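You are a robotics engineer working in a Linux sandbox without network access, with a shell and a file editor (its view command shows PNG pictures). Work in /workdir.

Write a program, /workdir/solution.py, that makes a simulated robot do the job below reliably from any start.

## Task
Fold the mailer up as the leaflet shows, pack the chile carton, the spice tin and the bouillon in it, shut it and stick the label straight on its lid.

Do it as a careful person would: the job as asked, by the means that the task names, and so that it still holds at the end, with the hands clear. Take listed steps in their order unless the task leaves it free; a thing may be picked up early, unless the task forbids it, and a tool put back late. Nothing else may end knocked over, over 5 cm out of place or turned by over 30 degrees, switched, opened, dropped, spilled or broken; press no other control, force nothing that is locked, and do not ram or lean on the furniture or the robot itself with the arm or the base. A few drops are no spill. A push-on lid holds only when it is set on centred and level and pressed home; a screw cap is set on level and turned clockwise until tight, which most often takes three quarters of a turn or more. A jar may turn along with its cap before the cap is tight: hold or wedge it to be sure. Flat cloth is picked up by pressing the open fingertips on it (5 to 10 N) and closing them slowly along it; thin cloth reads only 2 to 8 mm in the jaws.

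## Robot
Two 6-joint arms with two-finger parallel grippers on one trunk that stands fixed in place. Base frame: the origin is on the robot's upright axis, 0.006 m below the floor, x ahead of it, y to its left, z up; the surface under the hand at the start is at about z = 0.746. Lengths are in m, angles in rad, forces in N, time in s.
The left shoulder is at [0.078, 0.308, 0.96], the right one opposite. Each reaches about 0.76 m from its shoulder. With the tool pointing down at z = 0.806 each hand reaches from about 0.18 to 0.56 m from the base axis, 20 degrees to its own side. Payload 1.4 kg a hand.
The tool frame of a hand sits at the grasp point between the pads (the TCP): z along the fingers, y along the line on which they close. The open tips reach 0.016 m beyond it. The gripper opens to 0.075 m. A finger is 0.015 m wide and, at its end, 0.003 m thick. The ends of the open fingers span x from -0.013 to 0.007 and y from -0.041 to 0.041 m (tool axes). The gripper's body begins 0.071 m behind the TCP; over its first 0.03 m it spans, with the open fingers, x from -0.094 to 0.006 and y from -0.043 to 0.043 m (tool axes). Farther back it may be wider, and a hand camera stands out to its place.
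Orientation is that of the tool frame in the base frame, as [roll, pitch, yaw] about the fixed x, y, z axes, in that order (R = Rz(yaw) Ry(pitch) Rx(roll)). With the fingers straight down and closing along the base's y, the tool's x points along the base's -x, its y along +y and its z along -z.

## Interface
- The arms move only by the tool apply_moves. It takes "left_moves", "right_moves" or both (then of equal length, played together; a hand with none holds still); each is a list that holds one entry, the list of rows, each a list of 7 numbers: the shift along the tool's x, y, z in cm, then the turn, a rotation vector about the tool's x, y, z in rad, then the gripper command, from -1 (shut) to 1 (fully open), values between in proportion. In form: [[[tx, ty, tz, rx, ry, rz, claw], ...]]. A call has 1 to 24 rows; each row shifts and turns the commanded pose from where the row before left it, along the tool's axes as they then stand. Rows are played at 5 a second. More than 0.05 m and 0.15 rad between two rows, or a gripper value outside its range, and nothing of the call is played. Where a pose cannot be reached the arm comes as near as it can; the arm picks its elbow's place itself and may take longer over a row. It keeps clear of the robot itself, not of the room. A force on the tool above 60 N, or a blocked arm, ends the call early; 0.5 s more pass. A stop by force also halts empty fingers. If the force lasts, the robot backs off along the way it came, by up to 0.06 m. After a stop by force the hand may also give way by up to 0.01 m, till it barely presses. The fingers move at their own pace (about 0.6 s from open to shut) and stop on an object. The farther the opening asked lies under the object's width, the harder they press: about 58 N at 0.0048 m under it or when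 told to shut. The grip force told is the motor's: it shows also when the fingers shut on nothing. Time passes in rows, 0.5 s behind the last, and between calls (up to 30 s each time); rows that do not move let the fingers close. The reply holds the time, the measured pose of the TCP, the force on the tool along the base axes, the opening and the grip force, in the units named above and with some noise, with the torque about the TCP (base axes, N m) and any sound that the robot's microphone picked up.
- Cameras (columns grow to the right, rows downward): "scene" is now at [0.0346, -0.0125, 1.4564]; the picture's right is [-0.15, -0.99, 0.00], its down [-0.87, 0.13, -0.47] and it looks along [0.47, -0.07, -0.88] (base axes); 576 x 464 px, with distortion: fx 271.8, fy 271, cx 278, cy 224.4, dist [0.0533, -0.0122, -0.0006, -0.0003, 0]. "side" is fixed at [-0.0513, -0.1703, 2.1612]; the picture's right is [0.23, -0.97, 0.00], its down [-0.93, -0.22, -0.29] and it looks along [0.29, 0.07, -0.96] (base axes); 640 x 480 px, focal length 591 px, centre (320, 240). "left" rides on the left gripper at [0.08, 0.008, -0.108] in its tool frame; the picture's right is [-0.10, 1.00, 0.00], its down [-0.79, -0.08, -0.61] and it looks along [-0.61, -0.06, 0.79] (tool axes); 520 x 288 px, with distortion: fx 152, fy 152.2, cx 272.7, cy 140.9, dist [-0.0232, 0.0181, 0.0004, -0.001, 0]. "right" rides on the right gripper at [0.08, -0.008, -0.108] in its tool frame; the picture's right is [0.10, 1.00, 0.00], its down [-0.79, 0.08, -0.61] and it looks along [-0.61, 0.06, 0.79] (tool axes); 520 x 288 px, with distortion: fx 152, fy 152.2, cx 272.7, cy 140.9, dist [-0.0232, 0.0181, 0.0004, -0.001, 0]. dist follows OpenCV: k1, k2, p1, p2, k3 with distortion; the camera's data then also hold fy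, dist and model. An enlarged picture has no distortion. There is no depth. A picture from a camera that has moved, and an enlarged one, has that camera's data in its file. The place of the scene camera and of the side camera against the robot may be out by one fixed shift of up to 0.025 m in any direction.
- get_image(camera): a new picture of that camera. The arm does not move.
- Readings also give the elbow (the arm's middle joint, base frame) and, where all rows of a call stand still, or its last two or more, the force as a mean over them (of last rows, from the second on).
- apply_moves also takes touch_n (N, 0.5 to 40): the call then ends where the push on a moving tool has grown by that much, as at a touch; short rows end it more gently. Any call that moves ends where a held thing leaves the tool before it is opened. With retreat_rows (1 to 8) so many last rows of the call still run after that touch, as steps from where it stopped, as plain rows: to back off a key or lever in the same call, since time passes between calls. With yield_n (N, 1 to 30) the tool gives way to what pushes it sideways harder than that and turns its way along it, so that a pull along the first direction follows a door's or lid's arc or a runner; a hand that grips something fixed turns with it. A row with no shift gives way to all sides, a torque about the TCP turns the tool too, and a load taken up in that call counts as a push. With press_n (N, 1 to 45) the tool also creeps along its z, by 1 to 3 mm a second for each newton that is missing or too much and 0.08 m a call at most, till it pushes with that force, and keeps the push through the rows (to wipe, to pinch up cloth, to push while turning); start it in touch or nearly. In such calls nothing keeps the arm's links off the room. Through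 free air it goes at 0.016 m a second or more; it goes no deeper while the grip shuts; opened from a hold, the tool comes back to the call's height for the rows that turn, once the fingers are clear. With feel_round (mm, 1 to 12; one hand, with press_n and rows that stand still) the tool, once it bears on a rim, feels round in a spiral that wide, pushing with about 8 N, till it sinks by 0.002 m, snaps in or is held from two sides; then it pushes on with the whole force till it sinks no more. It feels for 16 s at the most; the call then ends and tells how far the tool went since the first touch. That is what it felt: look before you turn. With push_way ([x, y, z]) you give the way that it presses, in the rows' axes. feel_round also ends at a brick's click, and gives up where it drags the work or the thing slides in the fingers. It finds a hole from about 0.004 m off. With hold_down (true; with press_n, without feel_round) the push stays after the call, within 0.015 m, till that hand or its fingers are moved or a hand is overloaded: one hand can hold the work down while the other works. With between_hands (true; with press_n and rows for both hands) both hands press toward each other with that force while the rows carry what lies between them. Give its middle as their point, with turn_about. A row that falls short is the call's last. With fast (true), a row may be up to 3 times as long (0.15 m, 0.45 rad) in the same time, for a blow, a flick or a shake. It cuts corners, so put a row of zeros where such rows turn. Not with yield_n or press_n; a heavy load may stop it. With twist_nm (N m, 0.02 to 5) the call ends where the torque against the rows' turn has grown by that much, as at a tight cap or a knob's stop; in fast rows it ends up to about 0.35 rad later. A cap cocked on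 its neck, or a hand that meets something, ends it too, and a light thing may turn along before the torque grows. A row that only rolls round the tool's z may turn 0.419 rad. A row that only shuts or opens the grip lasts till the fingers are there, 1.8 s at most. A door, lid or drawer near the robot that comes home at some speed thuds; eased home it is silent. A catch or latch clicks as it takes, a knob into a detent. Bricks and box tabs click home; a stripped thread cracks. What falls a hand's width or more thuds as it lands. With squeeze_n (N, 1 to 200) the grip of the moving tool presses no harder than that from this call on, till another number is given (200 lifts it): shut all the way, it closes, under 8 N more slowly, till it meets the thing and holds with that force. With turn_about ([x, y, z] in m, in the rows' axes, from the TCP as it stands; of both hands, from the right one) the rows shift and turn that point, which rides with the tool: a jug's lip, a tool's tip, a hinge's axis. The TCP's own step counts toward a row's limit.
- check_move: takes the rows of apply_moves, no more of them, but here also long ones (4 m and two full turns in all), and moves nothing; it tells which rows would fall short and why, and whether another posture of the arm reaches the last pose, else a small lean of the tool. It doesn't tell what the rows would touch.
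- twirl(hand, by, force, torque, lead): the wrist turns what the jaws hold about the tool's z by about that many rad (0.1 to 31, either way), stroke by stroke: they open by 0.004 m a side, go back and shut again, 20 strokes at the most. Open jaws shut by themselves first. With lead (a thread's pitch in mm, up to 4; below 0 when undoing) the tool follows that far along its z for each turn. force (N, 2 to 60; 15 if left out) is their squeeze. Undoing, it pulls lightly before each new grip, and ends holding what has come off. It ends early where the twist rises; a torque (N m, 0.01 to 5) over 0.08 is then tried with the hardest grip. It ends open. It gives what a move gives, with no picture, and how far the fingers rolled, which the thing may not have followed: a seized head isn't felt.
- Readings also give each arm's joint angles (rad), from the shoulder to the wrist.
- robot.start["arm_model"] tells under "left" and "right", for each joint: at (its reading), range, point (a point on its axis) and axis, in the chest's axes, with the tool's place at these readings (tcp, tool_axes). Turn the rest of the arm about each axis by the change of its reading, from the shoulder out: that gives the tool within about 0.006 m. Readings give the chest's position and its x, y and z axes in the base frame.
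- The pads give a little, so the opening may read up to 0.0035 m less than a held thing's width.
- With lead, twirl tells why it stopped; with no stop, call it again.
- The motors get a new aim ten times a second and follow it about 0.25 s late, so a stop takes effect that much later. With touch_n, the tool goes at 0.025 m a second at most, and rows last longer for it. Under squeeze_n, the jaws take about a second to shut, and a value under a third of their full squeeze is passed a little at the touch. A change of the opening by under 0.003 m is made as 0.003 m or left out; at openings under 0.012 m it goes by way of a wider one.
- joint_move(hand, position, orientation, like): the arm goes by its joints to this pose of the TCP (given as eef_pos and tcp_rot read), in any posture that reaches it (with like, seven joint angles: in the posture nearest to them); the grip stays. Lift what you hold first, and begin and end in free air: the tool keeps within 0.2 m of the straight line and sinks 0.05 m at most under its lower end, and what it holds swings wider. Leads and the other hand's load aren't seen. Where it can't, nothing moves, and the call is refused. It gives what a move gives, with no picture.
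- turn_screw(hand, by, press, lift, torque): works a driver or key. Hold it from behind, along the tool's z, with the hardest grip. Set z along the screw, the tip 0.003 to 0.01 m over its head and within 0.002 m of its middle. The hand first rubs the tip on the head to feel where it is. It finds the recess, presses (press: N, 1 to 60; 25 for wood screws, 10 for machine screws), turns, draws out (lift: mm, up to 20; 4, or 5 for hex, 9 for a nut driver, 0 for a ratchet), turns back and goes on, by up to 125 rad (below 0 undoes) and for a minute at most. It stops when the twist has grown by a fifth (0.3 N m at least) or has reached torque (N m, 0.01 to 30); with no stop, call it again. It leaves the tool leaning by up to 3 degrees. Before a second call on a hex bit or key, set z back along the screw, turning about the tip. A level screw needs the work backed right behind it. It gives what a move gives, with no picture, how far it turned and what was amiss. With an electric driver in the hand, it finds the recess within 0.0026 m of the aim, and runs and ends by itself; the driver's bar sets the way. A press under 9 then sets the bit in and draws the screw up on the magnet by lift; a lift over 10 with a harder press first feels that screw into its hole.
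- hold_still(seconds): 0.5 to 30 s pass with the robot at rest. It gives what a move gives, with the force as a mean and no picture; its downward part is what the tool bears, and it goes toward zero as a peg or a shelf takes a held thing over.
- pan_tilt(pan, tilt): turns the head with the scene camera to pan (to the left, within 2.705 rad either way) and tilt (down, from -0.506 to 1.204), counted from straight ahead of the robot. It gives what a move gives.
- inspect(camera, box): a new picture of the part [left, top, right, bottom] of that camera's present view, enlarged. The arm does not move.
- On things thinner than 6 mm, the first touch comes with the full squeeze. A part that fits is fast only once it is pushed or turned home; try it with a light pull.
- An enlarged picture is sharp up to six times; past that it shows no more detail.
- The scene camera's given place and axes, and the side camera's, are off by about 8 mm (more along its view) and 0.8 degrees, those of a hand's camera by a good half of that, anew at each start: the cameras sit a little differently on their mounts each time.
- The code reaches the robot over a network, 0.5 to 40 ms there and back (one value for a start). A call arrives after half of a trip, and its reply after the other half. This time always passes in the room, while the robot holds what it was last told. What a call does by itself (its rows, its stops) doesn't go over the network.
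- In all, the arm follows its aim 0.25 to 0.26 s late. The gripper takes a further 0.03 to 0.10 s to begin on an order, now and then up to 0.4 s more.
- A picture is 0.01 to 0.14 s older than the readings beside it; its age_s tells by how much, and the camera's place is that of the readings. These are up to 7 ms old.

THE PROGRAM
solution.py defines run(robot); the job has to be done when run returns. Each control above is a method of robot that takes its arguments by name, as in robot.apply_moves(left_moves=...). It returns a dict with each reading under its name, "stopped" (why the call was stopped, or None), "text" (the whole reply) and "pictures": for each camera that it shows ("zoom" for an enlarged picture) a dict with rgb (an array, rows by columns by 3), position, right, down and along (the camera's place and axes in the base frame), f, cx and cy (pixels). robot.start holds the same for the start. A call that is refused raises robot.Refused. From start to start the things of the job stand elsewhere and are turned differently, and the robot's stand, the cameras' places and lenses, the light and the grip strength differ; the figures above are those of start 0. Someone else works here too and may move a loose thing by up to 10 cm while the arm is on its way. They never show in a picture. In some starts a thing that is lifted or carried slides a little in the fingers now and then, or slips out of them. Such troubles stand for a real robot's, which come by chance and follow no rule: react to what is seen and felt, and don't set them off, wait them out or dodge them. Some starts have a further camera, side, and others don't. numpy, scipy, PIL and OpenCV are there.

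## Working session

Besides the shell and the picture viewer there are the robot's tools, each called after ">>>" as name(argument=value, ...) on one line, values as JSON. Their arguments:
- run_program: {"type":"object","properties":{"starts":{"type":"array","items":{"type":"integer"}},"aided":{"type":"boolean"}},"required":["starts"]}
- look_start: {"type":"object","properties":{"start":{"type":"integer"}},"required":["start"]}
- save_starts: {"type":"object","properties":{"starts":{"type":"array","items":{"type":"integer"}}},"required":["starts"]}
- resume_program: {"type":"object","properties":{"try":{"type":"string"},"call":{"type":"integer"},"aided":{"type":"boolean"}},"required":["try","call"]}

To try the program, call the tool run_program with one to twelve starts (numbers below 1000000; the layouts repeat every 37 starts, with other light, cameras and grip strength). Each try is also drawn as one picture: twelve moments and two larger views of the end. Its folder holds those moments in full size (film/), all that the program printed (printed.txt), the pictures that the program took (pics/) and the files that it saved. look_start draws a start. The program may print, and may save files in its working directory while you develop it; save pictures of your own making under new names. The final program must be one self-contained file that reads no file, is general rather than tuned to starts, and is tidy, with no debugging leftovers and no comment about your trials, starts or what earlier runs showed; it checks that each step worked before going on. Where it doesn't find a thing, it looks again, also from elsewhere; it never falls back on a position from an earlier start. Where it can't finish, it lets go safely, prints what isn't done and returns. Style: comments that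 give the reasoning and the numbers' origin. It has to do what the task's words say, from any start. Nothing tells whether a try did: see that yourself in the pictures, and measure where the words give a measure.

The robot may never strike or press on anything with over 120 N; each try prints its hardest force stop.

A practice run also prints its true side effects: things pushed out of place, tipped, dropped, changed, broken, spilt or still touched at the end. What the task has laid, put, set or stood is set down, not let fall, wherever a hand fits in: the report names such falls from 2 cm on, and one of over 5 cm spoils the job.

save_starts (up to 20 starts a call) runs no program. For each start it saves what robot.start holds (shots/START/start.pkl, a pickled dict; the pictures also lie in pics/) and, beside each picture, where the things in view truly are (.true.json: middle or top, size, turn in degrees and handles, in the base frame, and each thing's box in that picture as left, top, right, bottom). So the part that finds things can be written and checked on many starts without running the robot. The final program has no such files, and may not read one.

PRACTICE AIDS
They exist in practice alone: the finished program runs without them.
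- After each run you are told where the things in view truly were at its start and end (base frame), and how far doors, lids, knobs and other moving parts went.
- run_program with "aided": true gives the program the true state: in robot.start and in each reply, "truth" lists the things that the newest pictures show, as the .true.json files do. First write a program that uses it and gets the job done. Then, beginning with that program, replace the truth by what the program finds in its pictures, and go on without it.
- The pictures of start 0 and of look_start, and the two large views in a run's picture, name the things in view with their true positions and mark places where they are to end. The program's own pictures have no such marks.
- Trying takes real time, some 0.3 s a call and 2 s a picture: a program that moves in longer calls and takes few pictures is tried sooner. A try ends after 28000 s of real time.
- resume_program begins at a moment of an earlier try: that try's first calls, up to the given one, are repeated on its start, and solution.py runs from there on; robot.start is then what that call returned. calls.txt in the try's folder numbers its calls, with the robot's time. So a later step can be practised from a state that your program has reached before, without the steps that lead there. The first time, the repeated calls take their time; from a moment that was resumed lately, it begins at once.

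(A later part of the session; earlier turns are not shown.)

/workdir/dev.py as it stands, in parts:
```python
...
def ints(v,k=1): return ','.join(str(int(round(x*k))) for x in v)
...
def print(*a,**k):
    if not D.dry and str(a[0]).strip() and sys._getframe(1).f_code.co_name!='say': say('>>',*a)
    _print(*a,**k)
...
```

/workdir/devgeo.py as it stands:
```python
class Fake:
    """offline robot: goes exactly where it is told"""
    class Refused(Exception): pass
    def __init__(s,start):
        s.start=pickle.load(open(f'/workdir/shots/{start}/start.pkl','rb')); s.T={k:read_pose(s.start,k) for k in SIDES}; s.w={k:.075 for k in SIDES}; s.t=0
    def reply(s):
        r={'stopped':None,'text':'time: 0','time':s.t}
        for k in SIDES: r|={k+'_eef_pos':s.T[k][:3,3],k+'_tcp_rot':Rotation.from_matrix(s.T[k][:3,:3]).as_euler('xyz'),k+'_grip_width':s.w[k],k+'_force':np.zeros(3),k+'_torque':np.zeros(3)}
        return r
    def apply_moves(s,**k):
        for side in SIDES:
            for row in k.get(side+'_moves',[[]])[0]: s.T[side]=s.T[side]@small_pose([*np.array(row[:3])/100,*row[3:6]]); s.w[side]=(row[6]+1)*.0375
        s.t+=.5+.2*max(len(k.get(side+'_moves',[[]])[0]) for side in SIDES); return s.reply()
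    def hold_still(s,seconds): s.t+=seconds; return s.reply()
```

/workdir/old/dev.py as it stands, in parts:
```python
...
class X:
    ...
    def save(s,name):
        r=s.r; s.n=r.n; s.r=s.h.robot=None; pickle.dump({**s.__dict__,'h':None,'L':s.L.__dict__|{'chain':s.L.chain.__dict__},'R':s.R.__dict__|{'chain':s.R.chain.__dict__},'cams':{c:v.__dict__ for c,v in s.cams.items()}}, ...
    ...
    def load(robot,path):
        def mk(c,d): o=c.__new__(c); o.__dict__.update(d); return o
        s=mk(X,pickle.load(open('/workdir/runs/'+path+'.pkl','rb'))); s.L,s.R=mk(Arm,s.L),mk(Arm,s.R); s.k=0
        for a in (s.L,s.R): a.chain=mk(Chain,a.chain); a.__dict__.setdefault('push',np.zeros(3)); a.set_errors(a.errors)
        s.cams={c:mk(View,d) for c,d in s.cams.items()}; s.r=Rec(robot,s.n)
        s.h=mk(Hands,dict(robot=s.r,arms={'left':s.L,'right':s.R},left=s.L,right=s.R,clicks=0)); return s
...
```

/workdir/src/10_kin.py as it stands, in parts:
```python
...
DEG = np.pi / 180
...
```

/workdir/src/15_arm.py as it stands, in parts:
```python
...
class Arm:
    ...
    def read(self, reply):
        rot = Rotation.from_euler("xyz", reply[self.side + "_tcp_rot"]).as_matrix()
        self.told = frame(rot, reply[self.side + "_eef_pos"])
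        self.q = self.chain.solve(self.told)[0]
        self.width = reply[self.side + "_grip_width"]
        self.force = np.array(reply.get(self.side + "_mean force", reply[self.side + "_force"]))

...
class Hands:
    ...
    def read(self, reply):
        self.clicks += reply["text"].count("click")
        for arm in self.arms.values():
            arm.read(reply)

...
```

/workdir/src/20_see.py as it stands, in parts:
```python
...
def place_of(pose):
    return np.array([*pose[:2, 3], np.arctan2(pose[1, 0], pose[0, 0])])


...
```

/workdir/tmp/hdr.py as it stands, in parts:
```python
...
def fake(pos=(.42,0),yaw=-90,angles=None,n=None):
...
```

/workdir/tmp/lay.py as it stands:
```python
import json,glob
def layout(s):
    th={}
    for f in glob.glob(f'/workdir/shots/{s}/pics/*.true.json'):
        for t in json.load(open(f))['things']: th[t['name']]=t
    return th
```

```bash
cd /workdir && cat src/65_label.py src/70_run.py; python3 - <<'E'
import json,glob,numpy as np
for n in range(37):
    T={}
    for f in glob.glob(f'shots/{n}/pics/*.true.json'):
        d=json.load(open(f)); d=d if isinstance(d,list) else d.get('things',d)
        for t in d: T[t['name']]=t
    if 'label feeder' in T and 'label' in T:
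        c=np.array(T['label feeder']['centre']); l=np.array(T['label']['centre']); print(n,(c[:2]*100).round().astype(int).tolist(),int(np.degrees(np.arctan2(*(l-c)[1::-1]))),end='; ')
E
```

```text
# ----------------------------------------------------------------- the label

LABEL_PLACE = (10, 2)       # its middle on the lid (mm), from the leaflet's view from above
LID_TOP = 65


def lid_frame(mailer):
    """The mailer's frame as the shut lid has it: the back wall may lean a little."""
    return mailer.pose @ mailer.folded()["lid"] @ inverse(mailer.folded({"back wall": 90, "lid": 90})["lid"])


def label_transfer(job, arm, camera):
    """Take the label by its overhang, peel it off, set its far edge on the lid, and swing the rest down about that.
    The hand comes from the label's front, or slanting from a side; `camera` tells on which side its camera is."""
    label = job.room.things["label feeder"].pose @ LABEL_ON_FEEDER

    def make(slant, bend, low):
        def taking(share, opening, under=0, back=0):
            """Near the robot the hand cannot come level: then the lower finger bends the overhang up to meet the other.
            That finger may be some mm `under` the label's edge, and drawn `back`."""
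            run, rise = polar(36, share * bend)
            edge = frame(turn(EX, -bend * DEG), np.array([0, -14 - run, rise]) * MM)
            return Step(label @ edge @ frame(pos=(0, -back * MM, opening / 2 - under * MM)) @ grip, None, opening, 3)

        def laying(pitch, chord, up=0):
            run, rise = polar(86, chord)
            tip = np.array([LABEL_PLACE[0], LABEL_PLACE[1] + 50 - run, LID_TOP + rise + up]) * MM
            return Step(lid @ frame(turn(EX, -pitch * DEG), tip) @ frame(pos=-0.013 * EY) @ grip, rows=4)

        lid = lid_frame(job.mailer)
        grip = frame(turn(EZ, slant * DEG) @ pointing(EY, camera * EX), np.array([slant / 6, 13 - abs(slant) / 18, 0]) * MM)
        opened = laying(low, 7).pose @ inverse(grip) @ frame(pos=0.008 * EZ) @ grip
        under = np.interp(bend, (50, 75), (9, 6))
        return [taking(0, 0.056, under, 28), taking(0, 0.056, under, bend / 12), taking(0.5, 0.045), taking(0.9, 0.025), taking(1, 0),
                Step(shifted(taking(1, 0).pose, 0.11 * EZ), rows=12),
                laying(62, 70, 25), laying(62, 70), laying((62 + low) / 2, 50), laying(low, 28), laying(low, 7),
                Step(opened, opening=0.018, rows=3), Step(shifted(opened, job.mailer.way((0, -0.045, 0.01))), rows=5)]

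    return Manoeuvre(arm, make, {"label feeder": 0, "lid": 10}, slant=(0, *sorted((-25 * camera, 80 * camera))), bend=(20, 10, 75), low=(32, 28, 62))


def label_pin(job, arm):
    """Hold the laid label down, or it would come off with the finger that its glue has touched."""
    def make(x, out, back, spin):
        above, on = (Mailer(lid_frame(job.mailer)).hand((LABEL_PLACE[0] + arm.sign * x, LABEL_PLACE[1] + 36, LID_TOP + z),
                                                        leaning(arm, out, back, spin)) for z in (25, 1))
        return [Step(above, opening=0), Step(on, rows=4), Step(on, -9 * EZ, rows=3)]

    return Manoeuvre(arm, make, {"lid": 30}, x=(10, 0, 25), out=(40, 10, 65), back=(0, -20, 20), spin=(40, -60, 130))


def label_dabbing(job, arm):
    """Press the label on all along with both fingertips."""
    def make(back):
        steps = []
        for y in np.linspace(43, -43, 7):
            above, on = (Mailer(lid_frame(job.mailer)).hand((LABEL_PLACE[0], LABEL_PLACE[1] + y, LID_TOP + z), leaning(arm, 0, back)) for z in (9, 0))
            steps += [Step(above, rows=2), Step(on, rows=2), *Step(on, -10 * EZ, rows=3).held(0.8), Step(above, NO_PUSH, rows=3)]
        return [Step(shifted(steps[0].pose, 0.03 * EZ), opening=0.036), *steps]

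    return Manoeuvre(arm, make, {"lid": 30}, back=(3, 0, 20))


def turn_box(job, pose):
    """Turn the shut box to a pose, between fingers at two opposite corners."""
    mailer, paths = job.mailer, {}
    for arm in (job.left, job.right):
        end = -arm.sign * np.sign(place_of(inverse(mailer.pose) @ pose)[2])
        above, near, on = job.steps_for(stop_finger(job, arm, end, arm.sign * 65))
        job.reach(arm, above)
        turned = [blend(mailer.pose, pose, share) @ inverse(mailer.pose) for share in np.linspace(0, 1, 6)]
        paths[arm] = [near, *(Step(change @ on.pose, rows=3) for change in turned), Step(turned[-1] @ near.pose, rows=3)]
    job.look_if_still()
    job.move_both(paths)
    mailer.pose = pose


def plan_transfer(job):
    """The easiest transfer. If the wrist cannot roll far enough between feeder and lid, the box is first turned to suit."""
    things, feeder, pose, plans = job.room.things, job.room.things["label feeder"], job.mailer.pose, []
    things["label feeder"] = Block(feeder.pose, FEEDER_SIZE)        # for this plan the label is no obstacle
    for angle in (0, 18, -18, 32):
        if all(plan[0] > 5 + abs(angle) / 6 for plan in plans):
            job.mailer.pose = pose @ on_table(0, 0, angle * DEG)
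            strain, transfer = job.easiest(label_transfer(job, arm, camera) for arm in (job.right, job.left) for camera in (1, -1))
            plans.append((strain + abs(angle) / 6, angle, job.mailer.pose, transfer))
    things["label feeder"], job.mailer.pose = feeder, pose
    _, angle, pose, transfer = min(plans, key=lambda plan: plan[0])
    if angle:
        turn_box(job, pose)
        job.withdraw(job.left, job.right)
        job.look()
    return transfer


def take_label(job):
    job.find("label feeder")
    job.park(job.left, job.right)
    transfer = plan_transfer(job)
    arm, steps = transfer.arm, transfer.steps()
    job.travel(arm, steps[0].pose, steps[0].opening, rest=2)
    job.hands.settle(arm)
    if job.has_moved("label feeder", arm):
        raise Trouble("the feeder has moved")
    job.move(arm, steps[1:2])
    job.move(arm, steps[2:4])
    job.move(arm, steps[4:5], rest=5, squeeze_n=20)
    job.move(arm, steps[5:6])
    return transfer


def lay_label(job, transfer):
    arm, other = transfer.arm, job.other(transfer.arm)
    job.reach(arm, transfer.steps()[6])
    if job.recheck("label feeder"):
        print("The label has stayed on the feeder.")
        return
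    job.look()
    steps = transfer.steps()
    job.move(arm, steps[6:7])
    job.hands.settle(arm)
    job.move(arm, steps[7:11])
    above, *pinning = job.steps_for(label_pin(job, other), steps[10:])
    job.reach(other, above)
    job.steadying = other
    job.move(other, pinning)
    job.move(arm, steps[11:12])
    job.move(arm, steps[12:])
    job.park(arm)


def label_offset(job):
    """How far (m, m, rad) the label on the lid is from its place; None if there is none."""
    place = lid_frame(job.mailer) @ frame(pos=np.array([*LABEL_PLACE, LID_TOP]) * MM)
    lid = carry(lid_frame(job.mailer), grid_mm((-88, 88), (-60, 63), (LID_TOP,)))
    view = job.eyes.view(points=around(lid, 0.02))
    view.open *= view.paint([(lid, 1)])
    match, label = fit_shape(view, 1 - view.coloured("mailer"), place, LABEL_CORNERS)
    return place_of(inverse(place) @ label) if match > 0.7 else None


def labelling(job):
    def attempt():
        nonlocal transfer
        transfer = transfer or take_label(job)      # after trouble on the way, the label is still in the hand
        lay_label(job, transfer)
        transfer = None

    transfer = None
    job.hiding.append(grid_mm((-60, 75), (-58, 58), (LID_TOP,)))
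    insist(job, "lay the label on the lid", lambda: label_offset(job) is not None, attempt, tries=5)
    dabbing = job.easiest(label_dabbing(job, arm) for arm in (job.left, job.right))[1]
    insist(job, "press the label on", lambda: dabbing.performed, lambda: job.perform(dabbing), ["lid"])
    keep_shut(job)
    offset = label_offset(job)
    if offset is None or np.linalg.norm(offset[:2]) > 0.015 or abs(offset[2]) > 8 * DEG:
        raise Trouble("the label does not sit straight in its place")


# ------------------------------------------------------------- the whole job

STAGES = {"finding the things": getting_ready, "the front wall": front_wall, "the back wall": back_wall, "the ears": ears,
          "the side walls": sides, "packing": packing, "shutting the lid": shutting, "the label": labelling}


def run(robot):
    job, todo = Job(robot), dict(STAGES)
    try:
        for name, stage in STAGES.items():
            stage(job)
            del todo[name]
    except (Trouble, robot.Refused) as trouble:
        print(f"Giving up: {trouble}. Not done: {', '.join(todo)}.")
    for arm in (job.left, job.right):
        with suppress(Trouble):
            job.withdraw(arm)
0 [49, -37] 151; 3 [40, -45] -171; 4 [47, -48] -178; 6 [55, -39] 149; 7 [48, -48] 174; 17 [40, -32] 154; 20 [55, -31] 154; 29 [53, -28] -157; 35 [37, -52] -171; 
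```

```bash
cd /workdir && cat tmp/hdr.py dry tmp/dry.py | head -70; nproc; grep -n "FEEDER_SIZE\|LABEL_ON_FEEDER\|^PACKS" src/40_eyes.py src/2*.py src/30*.py | head
```

```text
import glob,os
os.chdir('/workdir'); os.environ['OMP_NUM_THREADS']=os.environ['OPENBLAS_NUM_THREADS']='1'
exec(compile(''.join(open(f).read() for f in sorted(glob.glob('src/[0-9]*.py'))+['dev.py','devgeo.py','tmp/lay.py']),'<src>','exec'))
D.dry=True
LF={n:(T[0] if isinstance(T,tuple) else T) for n,T in (lambda L:L.items() if isinstance(L,dict) else enumerate(L))(pickle.load(open('tmp/leaflets.pkl','rb')))}
def _look(s,expected={}): s.mailer.angles|=expected
Job.look=_look; Job.find=lambda s,n:None; Job.recheck=lambda *a:where()!="lay_label"; Job.has_moved=lambda *a,**k:False
Eyes.view=lambda *a,**k:None
def fit_pack(v,n,b,free=0): return 1,b.pose
BOX={'front wall':87,'back wall':87}
for s in SIDES: BOX|={s+' front ear':90,s+' back ear':90,s+' outer wall':90,s+' wall top':90,s+' inner wall':90}
def fake(pos=(.42,0),yaw=-90,angles=None,n=None):
    j=D.job=Job(Rec(Fake(31))); j.room.slack=0; z=.74
    if n is not None:
        L=layout(n); z=L['mailer']['centre'][2]
        if pos is None: pos,yaw=L['mailer']['centre'][:2],L['mailer']['yaw']
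        P=lambda k:frame(turn(EZ,L[k]['yaw']*DEG),L[k]['centre'])
        j.room.things={k:Block(P(k),PACKS[k]) for k in PACKS}|{'label feeder':Feeder(P('label')@inverse(LABEL_ON_FEEDER),FEEDER_SIZE),'leaflet':Block(LF[n]@LEAFLET_FACE@frame(pos=(0,.15,-.04)),(.43,.31,.1))}
    j.mailer.pose=on_table(*pos,yaw*DEG,z); j.mailer.angles|=angles or {}; j.room.table=z-.0015
    j.hands.move({a:Step(j.rest_pose(a),opening=0) for a in (j.left,j.right)},by_joints=True); return j
def bare_table(j,arm):
    T=inverse(j.room.things['leaflet'].pose@inverse(LEAFLET_FACE@frame(pos=(0,.15,-.04)))); y=j.room.things['leaflet'].pose[1,3]
    return lambda P:bool(np.all((P[:,1]<y+.95)&(P[:,1]>y-.2)&(P[:,0]>.2)))

@hook(Hands,'read')
def _(old,s,r):
    old(s,r)
    for a in s.arms.values(): a.q=a.aim
#!/bin/bash
# ./dry "list of layouts" "[phases]" : offline dry run on two cores
python3 tmp/dry.py "list($1)[0::2]" "$2" > tmp/d0.txt 2>&1 & python3 tmp/dry.py "list($1)[1::2]" "$2" > tmp/d1.txt 2>&1; wait; cat tmp/d0.txt tmp/d1.txt | sort -n -s -k1,1 | cut -c1-${W:-250}
exec(open('/workdir/tmp/hdr.py').read()); exec(open('tmp/draw.py').read())
OUT=[]
def say(*a,**k):
    t=' '.join(' '.join(map(str,a)).split())
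    if not t.startswith('plan'): OUT.append(t.replace('travel strain','T'))
print_=print
def print(*a): OUT.append(' '.join(map(str,a)))
def rep(s,m,beside):
    W=s.strains(m.arm,m.steps(),m.touch,beside)
    if sum(W.values())>int(os.environ.get('S',13)): say(getattr(m.make,'func',m.make).__qualname__.split('.')[0],m.arm.side[0],*[f'{SHORT.get(k,k)}:{v:.0f}' for k,v in W.items() if v>3])
@hook(Mover,'steps_for')
def _(old,s,m,beside=None): st=old(s,m,beside); rep(s,m,beside); return st
@hook(Mover,'easiest')
def _(old,s,ms):
    c,m=old(s,ms)
    if 'pack_pick' not in getattr(m.make,'func',m.make).__qualname__: rep(s,m,None)
    if 'label_tr' in getattr(m.make,'func',m.make).__qualname__: say('L',m.arm.side[0],ints(m.settings.values()))
    return c,m
@hook(Mover,'grip')
def _(old,s,arm,force):
    old(s,arm,force); near=[k for k in PACKS if k in s.room.things and s.room.things[k].distance(arm.goal[:3,3])<.005]
    if near: arm.width=PACKS[near[0]][1]
@hook(None,'set_aside')
def _(old,j,n,k): old(j,n,k); say('aside',n[0],ints(j.room.things[n].pose[:2,3],100))
@hook(Mover,'perform')
def _(old,s,m):
    old(s,m)
    if 'shove' in getattr(m.make,'func',m.make).__qualname__: st=m.steps(); b=s.room.things[next(iter(m.touch))]; b.pose=shifted(b.pose,(st[2].pose-st[1].pose)[:3,3]*.7); say('SHOVE')
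@hook(None,'slide_blank')
def _(old,j,g): old(j,g); say('slide',ints(g[j.left][0].at[:2]),'>',ints(place_of(j.mailer.pose)*(100,100,1/DEG)))
@hook(None,"insist")
def _(old,j,what,done,act,creases=(),tries=3):
    for _ in range(tries):
        if done(): return
        act(); j.withdraw(j.left,j.right)
    if not done(): raise Trouble(what)
@hook(None,'turn_box')
def _(old,j,p): old(j,p); say('TURN',ints(place_of(p)[2:]/DEG))
@hook(None,'lay_label')
2
src/40_eyes.py:3:PACKS = {"chile carton": (0.095, 0.052, 0.018), "spice tin": (0.075, 0.048, 0.017), "bouillon": (0.07, 0.046, 0.016)}
src/40_eyes.py:5:FEEDER_SIZE = (0.12, 0.118, 0.075)
src/40_eyes.py:6:LABEL_ON_FEEDER = frame(pos=(0, -0.033, 0.0375))
src/40_eyes.py:19:        return Block(self.pose @ LABEL_ON_FEEDER, (0.07, 0.1, 0))
src/40_eyes.py:54:    score, pose = best_place(view, [(carry(LABEL_ON_FEEDER, points), picture) for points, picture in marks],
src/40_eyes.py:55:                             table + FEEDER_SIZE[2] / 2, *FACING_THE_ROBOT, (0.012, 0.012, 15 * DEG))
src/40_eyes.py:56:    return score, Feeder(pose, FEEDER_SIZE)
src/40_eyes.py:101:    top = carry(feeder.pose @ LABEL_ON_FEEDER, grid_mm((-50, 50), (-12, 72)))
src/40_eyes.py:106:    match, label = fit_shape(view, target, feeder.pose @ LABEL_ON_FEEDER, LABEL_CORNERS)
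src/40_eyes.py:109:    return match * (framed and pale > 1.6 * dark), label @ inverse(LABEL_ON_FEEDER)
```

```bash
cd /workdir && cat > tmp/c3.py <<'E'
exec(open('tmp/hdr.py').read())
o=[]
for n in range(37):
    j=fake(None,n=n); o.append(f"{n}:{ints(place_of(j.room.things['label feeder'].pose)*(100,100,1/DEG))}")
print(' '.join(o))
j=fake(None,n=33); print({k:ints(place_of(t.pose)*(100,100,1/DEG)) for k,t in j.room.things.items()},ints(place_of(j.mailer.pose)*(100,100,1/DEG)))
E
python3 tmp/c3.py; tail -12 tmp/dry.py; python3 - <<'E'
from PIL import Image
im=Image.open('runs/082_start33/film.png'); im.crop((60,600,580,1000)).save('tmp/a.png')
E
```

```text
0:49,-37,-117 1:57,-42,-105 2:38,-32,-75 3:40,-45,-81 4:47,-49,-89 5:49,-37,-76 6:55,-39,-121 7:49,-48,-96 8:52,-23,-65 9:50,-35,-92 10:42,-42,-105 11:77,-37,-74 12:54,-27,-93 13:44,-49,-74 14:31,-50,-77 15:49,-40,-74 16:60,-26,-108 17:39,-32,-115 18:58,-27,-57 19:48,-30,-80 20:55,-31,-114 21:40,-60,-93 22:50,-32,-73 23:47,-39,-66 24:52,-48,-101 25:57,-13,-40 26:27,-37,-98 27:53,-36,-113 28:45,-33,-48 29:53,-28,-67 30:46,-42,-102 31:42,-41,-94 32:36,-45,-117 33:48,-11,-102 34:45,-35,-126 35:37,-51,-81 36:51,-36,-69
{'chile carton': '30,57,-107', 'spice tin': '22,40,-86', 'bouillon': '30,-21,1', 'label feeder': '48,-11,-102', 'leaflet': '74,-8,-83'} 26,11,-87
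def packed(j):
    boxed(j); [j.room.things.pop(k) for k in PACKS]
def shut(j):
    packed(j); j.mailer.angles|={'lid':91,'tuck flap':90,'left lid wing':90,'right lid wing':90}
ims=[]
for n in eval(sys.argv[1]):
    t=time.time(); j=fake(None,n=n); OUT.clear(); D.seen.clear(); T=j.mailer.pose
    try:
        for f in eval(sys.argv[2]): f(j)
    except Trouble as e: OUT.append('FAIL '+str(e)+' @'+'/'.join(f.name for f in traceback.extract_tb(e.__traceback__) if f.name[0] not in '_<')[-70:])
    print_(n,'; '.join(dict.fromkeys(OUT)),f'{time.time()-t:.0f}s',flush=True); ims.append(draw(j,[(T,(255,0,0))],str(n),150))
if len(sys.argv)>3: sheet(ims,6)
```

View /workdir/tmp/a.png

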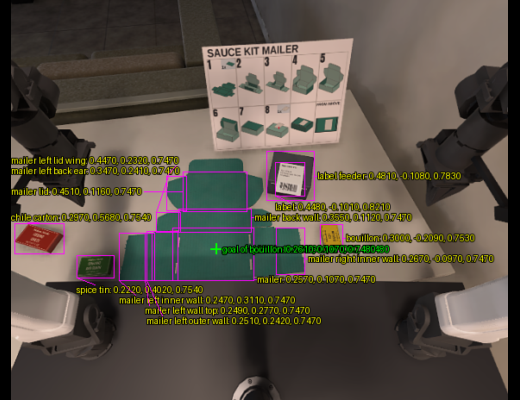

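```bash
cd /workdir
sed -n 1,135p src/40_eyes.py
```

```text
# ------------------------------------------------------------ finding things

PACKS = {"chile carton": (0.095, 0.052, 0.018), "spice tin": (0.075, 0.048, 0.017), "bouillon": (0.07, 0.046, 0.016)}
# The label is 70 x 100 mm. It lies on the dark feeder, and its front 24 mm stick out over the peeling edge.
FEEDER_SIZE = (0.12, 0.118, 0.075)
LABEL_ON_FEEDER = frame(pos=(0, -0.033, 0.0375))
LABEL_CORNERS = grid_mm((-35, 35), (-50, 50))
# The leaflet is an A3 board that leans back by 30 degrees, with two rows of five teal drawings.
LEAFLET_FACE = frame(turn(EX, 60 * DEG))
# The middle and half the extent (x, y, turn) of all the places where a thing may be.
ANYWHERE = (0.48, 0, 0), (0.36, 0.7, np.pi)
FACING_THE_ROBOT = (0.48, 0, -90 * DEG), (0.36, 0.7, 75 * DEG)

BALL = np.array([unit(way) for way in grid_mm(*[(-1, 0, 1)] * 3) if way.any()])


class Feeder(Block):
    def label(self):
        return Block(self.pose @ LABEL_ON_FEEDER, (0.07, 0.1, 0))

    def distance(self, points):
        return np.minimum(super().distance(points), self.label().distance(points) - 5 * MM)


def around(points, radius):
    return (points[:, None] + radius * BALL).reshape(-1, 3)


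def allowing(view, mask):
    """A mask as a mark's picture: what is hidden may or may not fit."""
    return soft(view.open * mask + (1 - view.open) * 0.45)


def paleness(view):
    return np.clip((view.rgb.min(-1) - 0.3) / 0.2, 0, 1)


def seek_leaflet(view, table):
    columns = np.arange(-160, 161, 80)
    drawings = carry(LEAFLET_FACE, grid_mm([*(columns - 14), *(columns + 14)], (55, 75, 182, 202)))
    paper = carry(LEAFLET_FACE, grid_mm(range(-200, 201, 40), (14, 148, 255)))
    red, green, _ = cv2.split(soft(view.rgb))
    greener = cv2.morphologyEx((green - red) / (green + red + 0.1), cv2.MORPH_TOPHAT, np.ones((31, 31)))
    marks = [(drawings, allowing(view, greener > 0.04)), (paper, allowing(view, paleness(view) * (greener < 0.04)))]
    score, foot = best_place(view, marks, table, (0.7, -0.3, -90 * DEG), (0.3, 0.5, 45 * DEG), (0.015, 0.015, 5 * DEG))
    return score, Block(foot @ LEAFLET_FACE @ frame(pos=(0, 0.15, -0.04)), (0.43, 0.31, 0.1))


def seek_feeder(view, table):
    """A pale patch with dark on three sides, and the pale table beyond that."""
    pale, dark = allowing(view, paleness(view)), allowing(view, (1 - paleness(view)) * (1 - view.coloured("mailer")))
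    marks = [(grid_mm((-26, 0, 26), (-8, 16, 40)), pale), (grid_mm((-40, 0, 40), (62, 78)), dark),
             *((grid_mm((x,), (-5, 25, 55)), dark) for x in (-47, 47)), (grid_mm((-125, 125), (-40, 10, 60), (-40,)), pale)]
    score, pose = best_place(view, [(carry(LABEL_ON_FEEDER, points), picture) for points, picture in marks],
                             table + FEEDER_SIZE[2] / 2, *FACING_THE_ROBOT, (0.012, 0.012, 15 * DEG))
    return score, Feeder(pose, FEEDER_SIZE)


def seek_pack(view, table, name, size):
    half, colour = np.divide(size, 2), filled(view.coloured(name), 5)
    top = grid_mm((-750, -250, 250, 750), (-600, 0, 600), (1000,)) * half
    beside = np.vstack([grid_mm((-1, 1), (0,)), grid_mm((-0.6, 0.6), (-1, 1))]) / MM * (half + 0.02)
    marks = [(top, allowing(view, colour)), (beside, allowing(view, 1 - colour))]
    score, pose = best_place(view, marks, table + half[2], ANYWHERE[0], (*ANYWHERE[1][:2], np.pi / 2), (0.015, 0.015, 30 * DEG))
    return score, Block(pose, size)


def seek_mailer(view, mailer, region):
    dots = np.vstack([carry(mailer.folded()[name], dots) for name, dots in PANEL_DOTS.items()])
    marks = [(dots, allowing(view, view.coloured("mailer")))]
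    return best_place(view, marks, mailer.pose[2, 3], *region, (0.025, 0.025, 10 * DEG))


def fit_shape(view, target, pose, corners, free=(0, 1, 5)):
    """Fit a convex shape's pose to a picture of it; `free` tells which of small_pose's numbers may change.
    Gives the likeness and the pose."""
    def posed(changes):
        return pose @ small_pose(np.eye(6)[:, free] @ changes)

    def draw(view, changes, level):
        return view.paint([(carry(posed(changes), corners), 1)], level)

    pixel = view.pixel_size(pose)
    steps, spreads = np.repeat([[pixel, pixel / np.abs(corners).max()], [0.02, 0.3]], 3, axis=1)[:, free]
    levels = np.clip(np.array([6, 6, 3, 1.5, 0.7]) * MM / pixel, 1, 24).astype(int)
    changes = fit_pictures({view: target}, draw, steps, spreads, levels)
    return likeness(view, target, draw(view, changes, 2), 2), posed(changes)


def share_shown(view, thing):
    return view.sample(view.project(carry(thing.pose, np.vstack([CUBE, BALL]) * thing.half))[None], view.open).mean()


def fit_pack(view, name, pack, free=(0, 1, 5)):
    near = view.paint([(pack.corners(0.025), 1)])
    return fit_shape(view, near * filled(view.coloured(name), int(0.012 / view.pixel_size(pack.pose)) | 1), pack.pose, CUBE * pack.half, free)


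def fit_feeder(view, feeder, new):
    """Only the label's part that lies on the feeder's dark top is used."""
    top = carry(feeder.pose @ LABEL_ON_FEEDER, grid_mm((-50, 50), (-12, 72)))
    view.open = view.open * view.paint([(top, 1)])
    light = soft(view.rgb.min(-1))
    dark, pale = np.percentile(light[view.open > 0.5], (20, 80)) if view.open.max() > 0.5 else (0, 1)
    target = filled(np.clip(3 * (light - dark) / (pale - dark + 1e-3) - 1, 0, 1), int(0.008 / view.pixel_size(feeder.pose)) | 1)
    match, label = fit_shape(view, target, feeder.pose @ LABEL_ON_FEEDER, LABEL_CORNERS)
    rims = np.array([grid_mm((-43,), (0, 20, 40)), grid_mm((43,), (0, 20, 40)), grid_mm((-20, 0, 20), (60,))])
    framed = not new or view.sample(view.project(carry(label, rims)), target).mean(1).max() < 0.4      # unlike a corner of the table
    return match * (framed and pale > 1.6 * dark), label @ inverse(LABEL_ON_FEEDER)


def fit_mailer(views, mailer, creases, unsure):
    """Fit the mailer's place and some creases to pictures. `unsure` creases are first tried over their whole range.
    Gives the likeness in the first picture, and a new Mailer."""
    def changed(changes):
        angles = dict(mailer.angles)
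        for name, change in zip(creases, changes[3:]):
            # The two creases of a wall's top are only 7 mm apart, and share one angle.
            for part in {name, name.replace("inner wall", "wall top")}:
                angles[part] += change
        return Mailer(mailer.pose @ on_table(*changes[:3]), angles)

    def draw(view, changes, level):
        return view.paint(changed(changes).looks(view.pose[:3, 3]), level)

    first, targets = views[0], {view: view.coloured("mailer") for view in views}
    steps = first.pixel_size(mailer.pose) / np.array([1, 1, 0.2] + [DEG * LEVERS.get(name, 0.07) for name in creases])
    spreads = np.array([0.005, 0.005, 0.03] + [2] * len(creases))
    changes, miss = fit_pictures(targets, draw, steps, spreads, (12, 6)), comparing(targets, draw, 3)
    for name in unsure:
        index = 3 + creases.index(name)
        tried = np.tile(changes, (55, 1))
        tried[:-1, index] = np.linspace(-40 if "ear" in name else -5, 115, 54) - mailer.angles[name]
        # Teal against teal shows little: then the expected angle wins.
        changes = min(tried, key=lambda changes: np.sum(miss(changes) ** 2) * (1 + min(abs(changes[index]), 30) / 1500))
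```

```bash
cd /workdir && W=200 ./lg 21 440 488 | grep "put_in\|picked" | grep -v "travel" | cut -c1-170; W=200 ./lg 26 415 445 | grep "picked\|put_in" | grep -v "travel" | cut -c1-170; W=200 ./lg 16 585 606 | grep -v "travel |\s*$" | cut -c1-150
```

```text
441 picked_up l-299,-65,5 e0,-9,-3 f0,-1,4 |
442 picked_up l-299,-65,5 e0,-5,-3 f0,0,1 w47.6/16 | TIN346,291,758/-151/0
443 picked_up l-299,-65,30 e0,-2,0 f0,-1,-2 w47.6/15 | TIN348,290,785/-151/1
449 put_in l11,6,38 e0,-3,-3 f0,0,1 w47.6/16 | TIN413,-22,790/178/0
453 put_in l2,6,7 e3,-2,1 f3,2,-2 w47.6/16 | TIN415,-16,762/178/1
454 put_in l2,6,7 e4,-1,1 f3,2,-1 | TIN415,-16,761/178/0
455 put_in l1,6,98 e7,3,5 f0,0,-1 |
468 picked_up r527,-121,5 e-3,-1,-1 f0,-1,3 |
469 picked_up r527,-121,5 e0,1,-1 f0,0,3 w46.8/10 |
470 picked_up r527,-121,30 e0,2,0 f0,0,-2 w46.8/9 | BOU277,-533,784/31/0
477 put_in r51,18,44 e3,-1,-2 f0,0,1 w46.5/15 | BOU421,-63,794/0/19
480 put_in r57,18,13 e-7,7,18 f0,-3,9 w46.5/15 | TIN423,-14,761/178/0 BOU429,-60,784/0/19
481 put_in r57,18,13 e-10,15,19 f0,-2,7 | TIN424,-13,761/178/0 BOU431,-64,760/-1/0
482 put_in r29,18,104 e-5,5,4 f0,0,-2 |
427 picked_up l224,-143,5 e5,2,15 f0,0,1 |
428 picked_up l224,-143,5 e5,0,13 f-2,-1,1 | BOU267,-207,747/60/0
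442 picked_up l225,-143,5 e3,3,9 f0,0,1 |
443 picked_up l225,-143,5 e2,2,5 f0,0,1 w45.1/14 | BOU268,-208,747/60/0
444 picked_up l225,-143,30 e-2,0,-3 f0,0,-2 w45.1/14 | BOU265,-202,762/60/1
590 recheck label feeder left True 0.98 err 0,3,0/0
591 take_label l317,142,88 e4,0,15 f-6,-5,2 |
592 take_label l318,143,92 e-1,1,3 f2,2,-1 |
593 take_label l316,139,82 e-2,1,3 f0,1,1 |
594 take_label l316,139,192 e-4,2,-8 f0,0,-1 |
596 recheck label feeder None True 1.00 err 0,2,0/0
>> The label has stayed on the feeder.
597 insist l8,22,201 e0,1,3 f0,0,-2 |
label offset None
603 recheck label feeder None True 1.00 err 0,2,0/0
```

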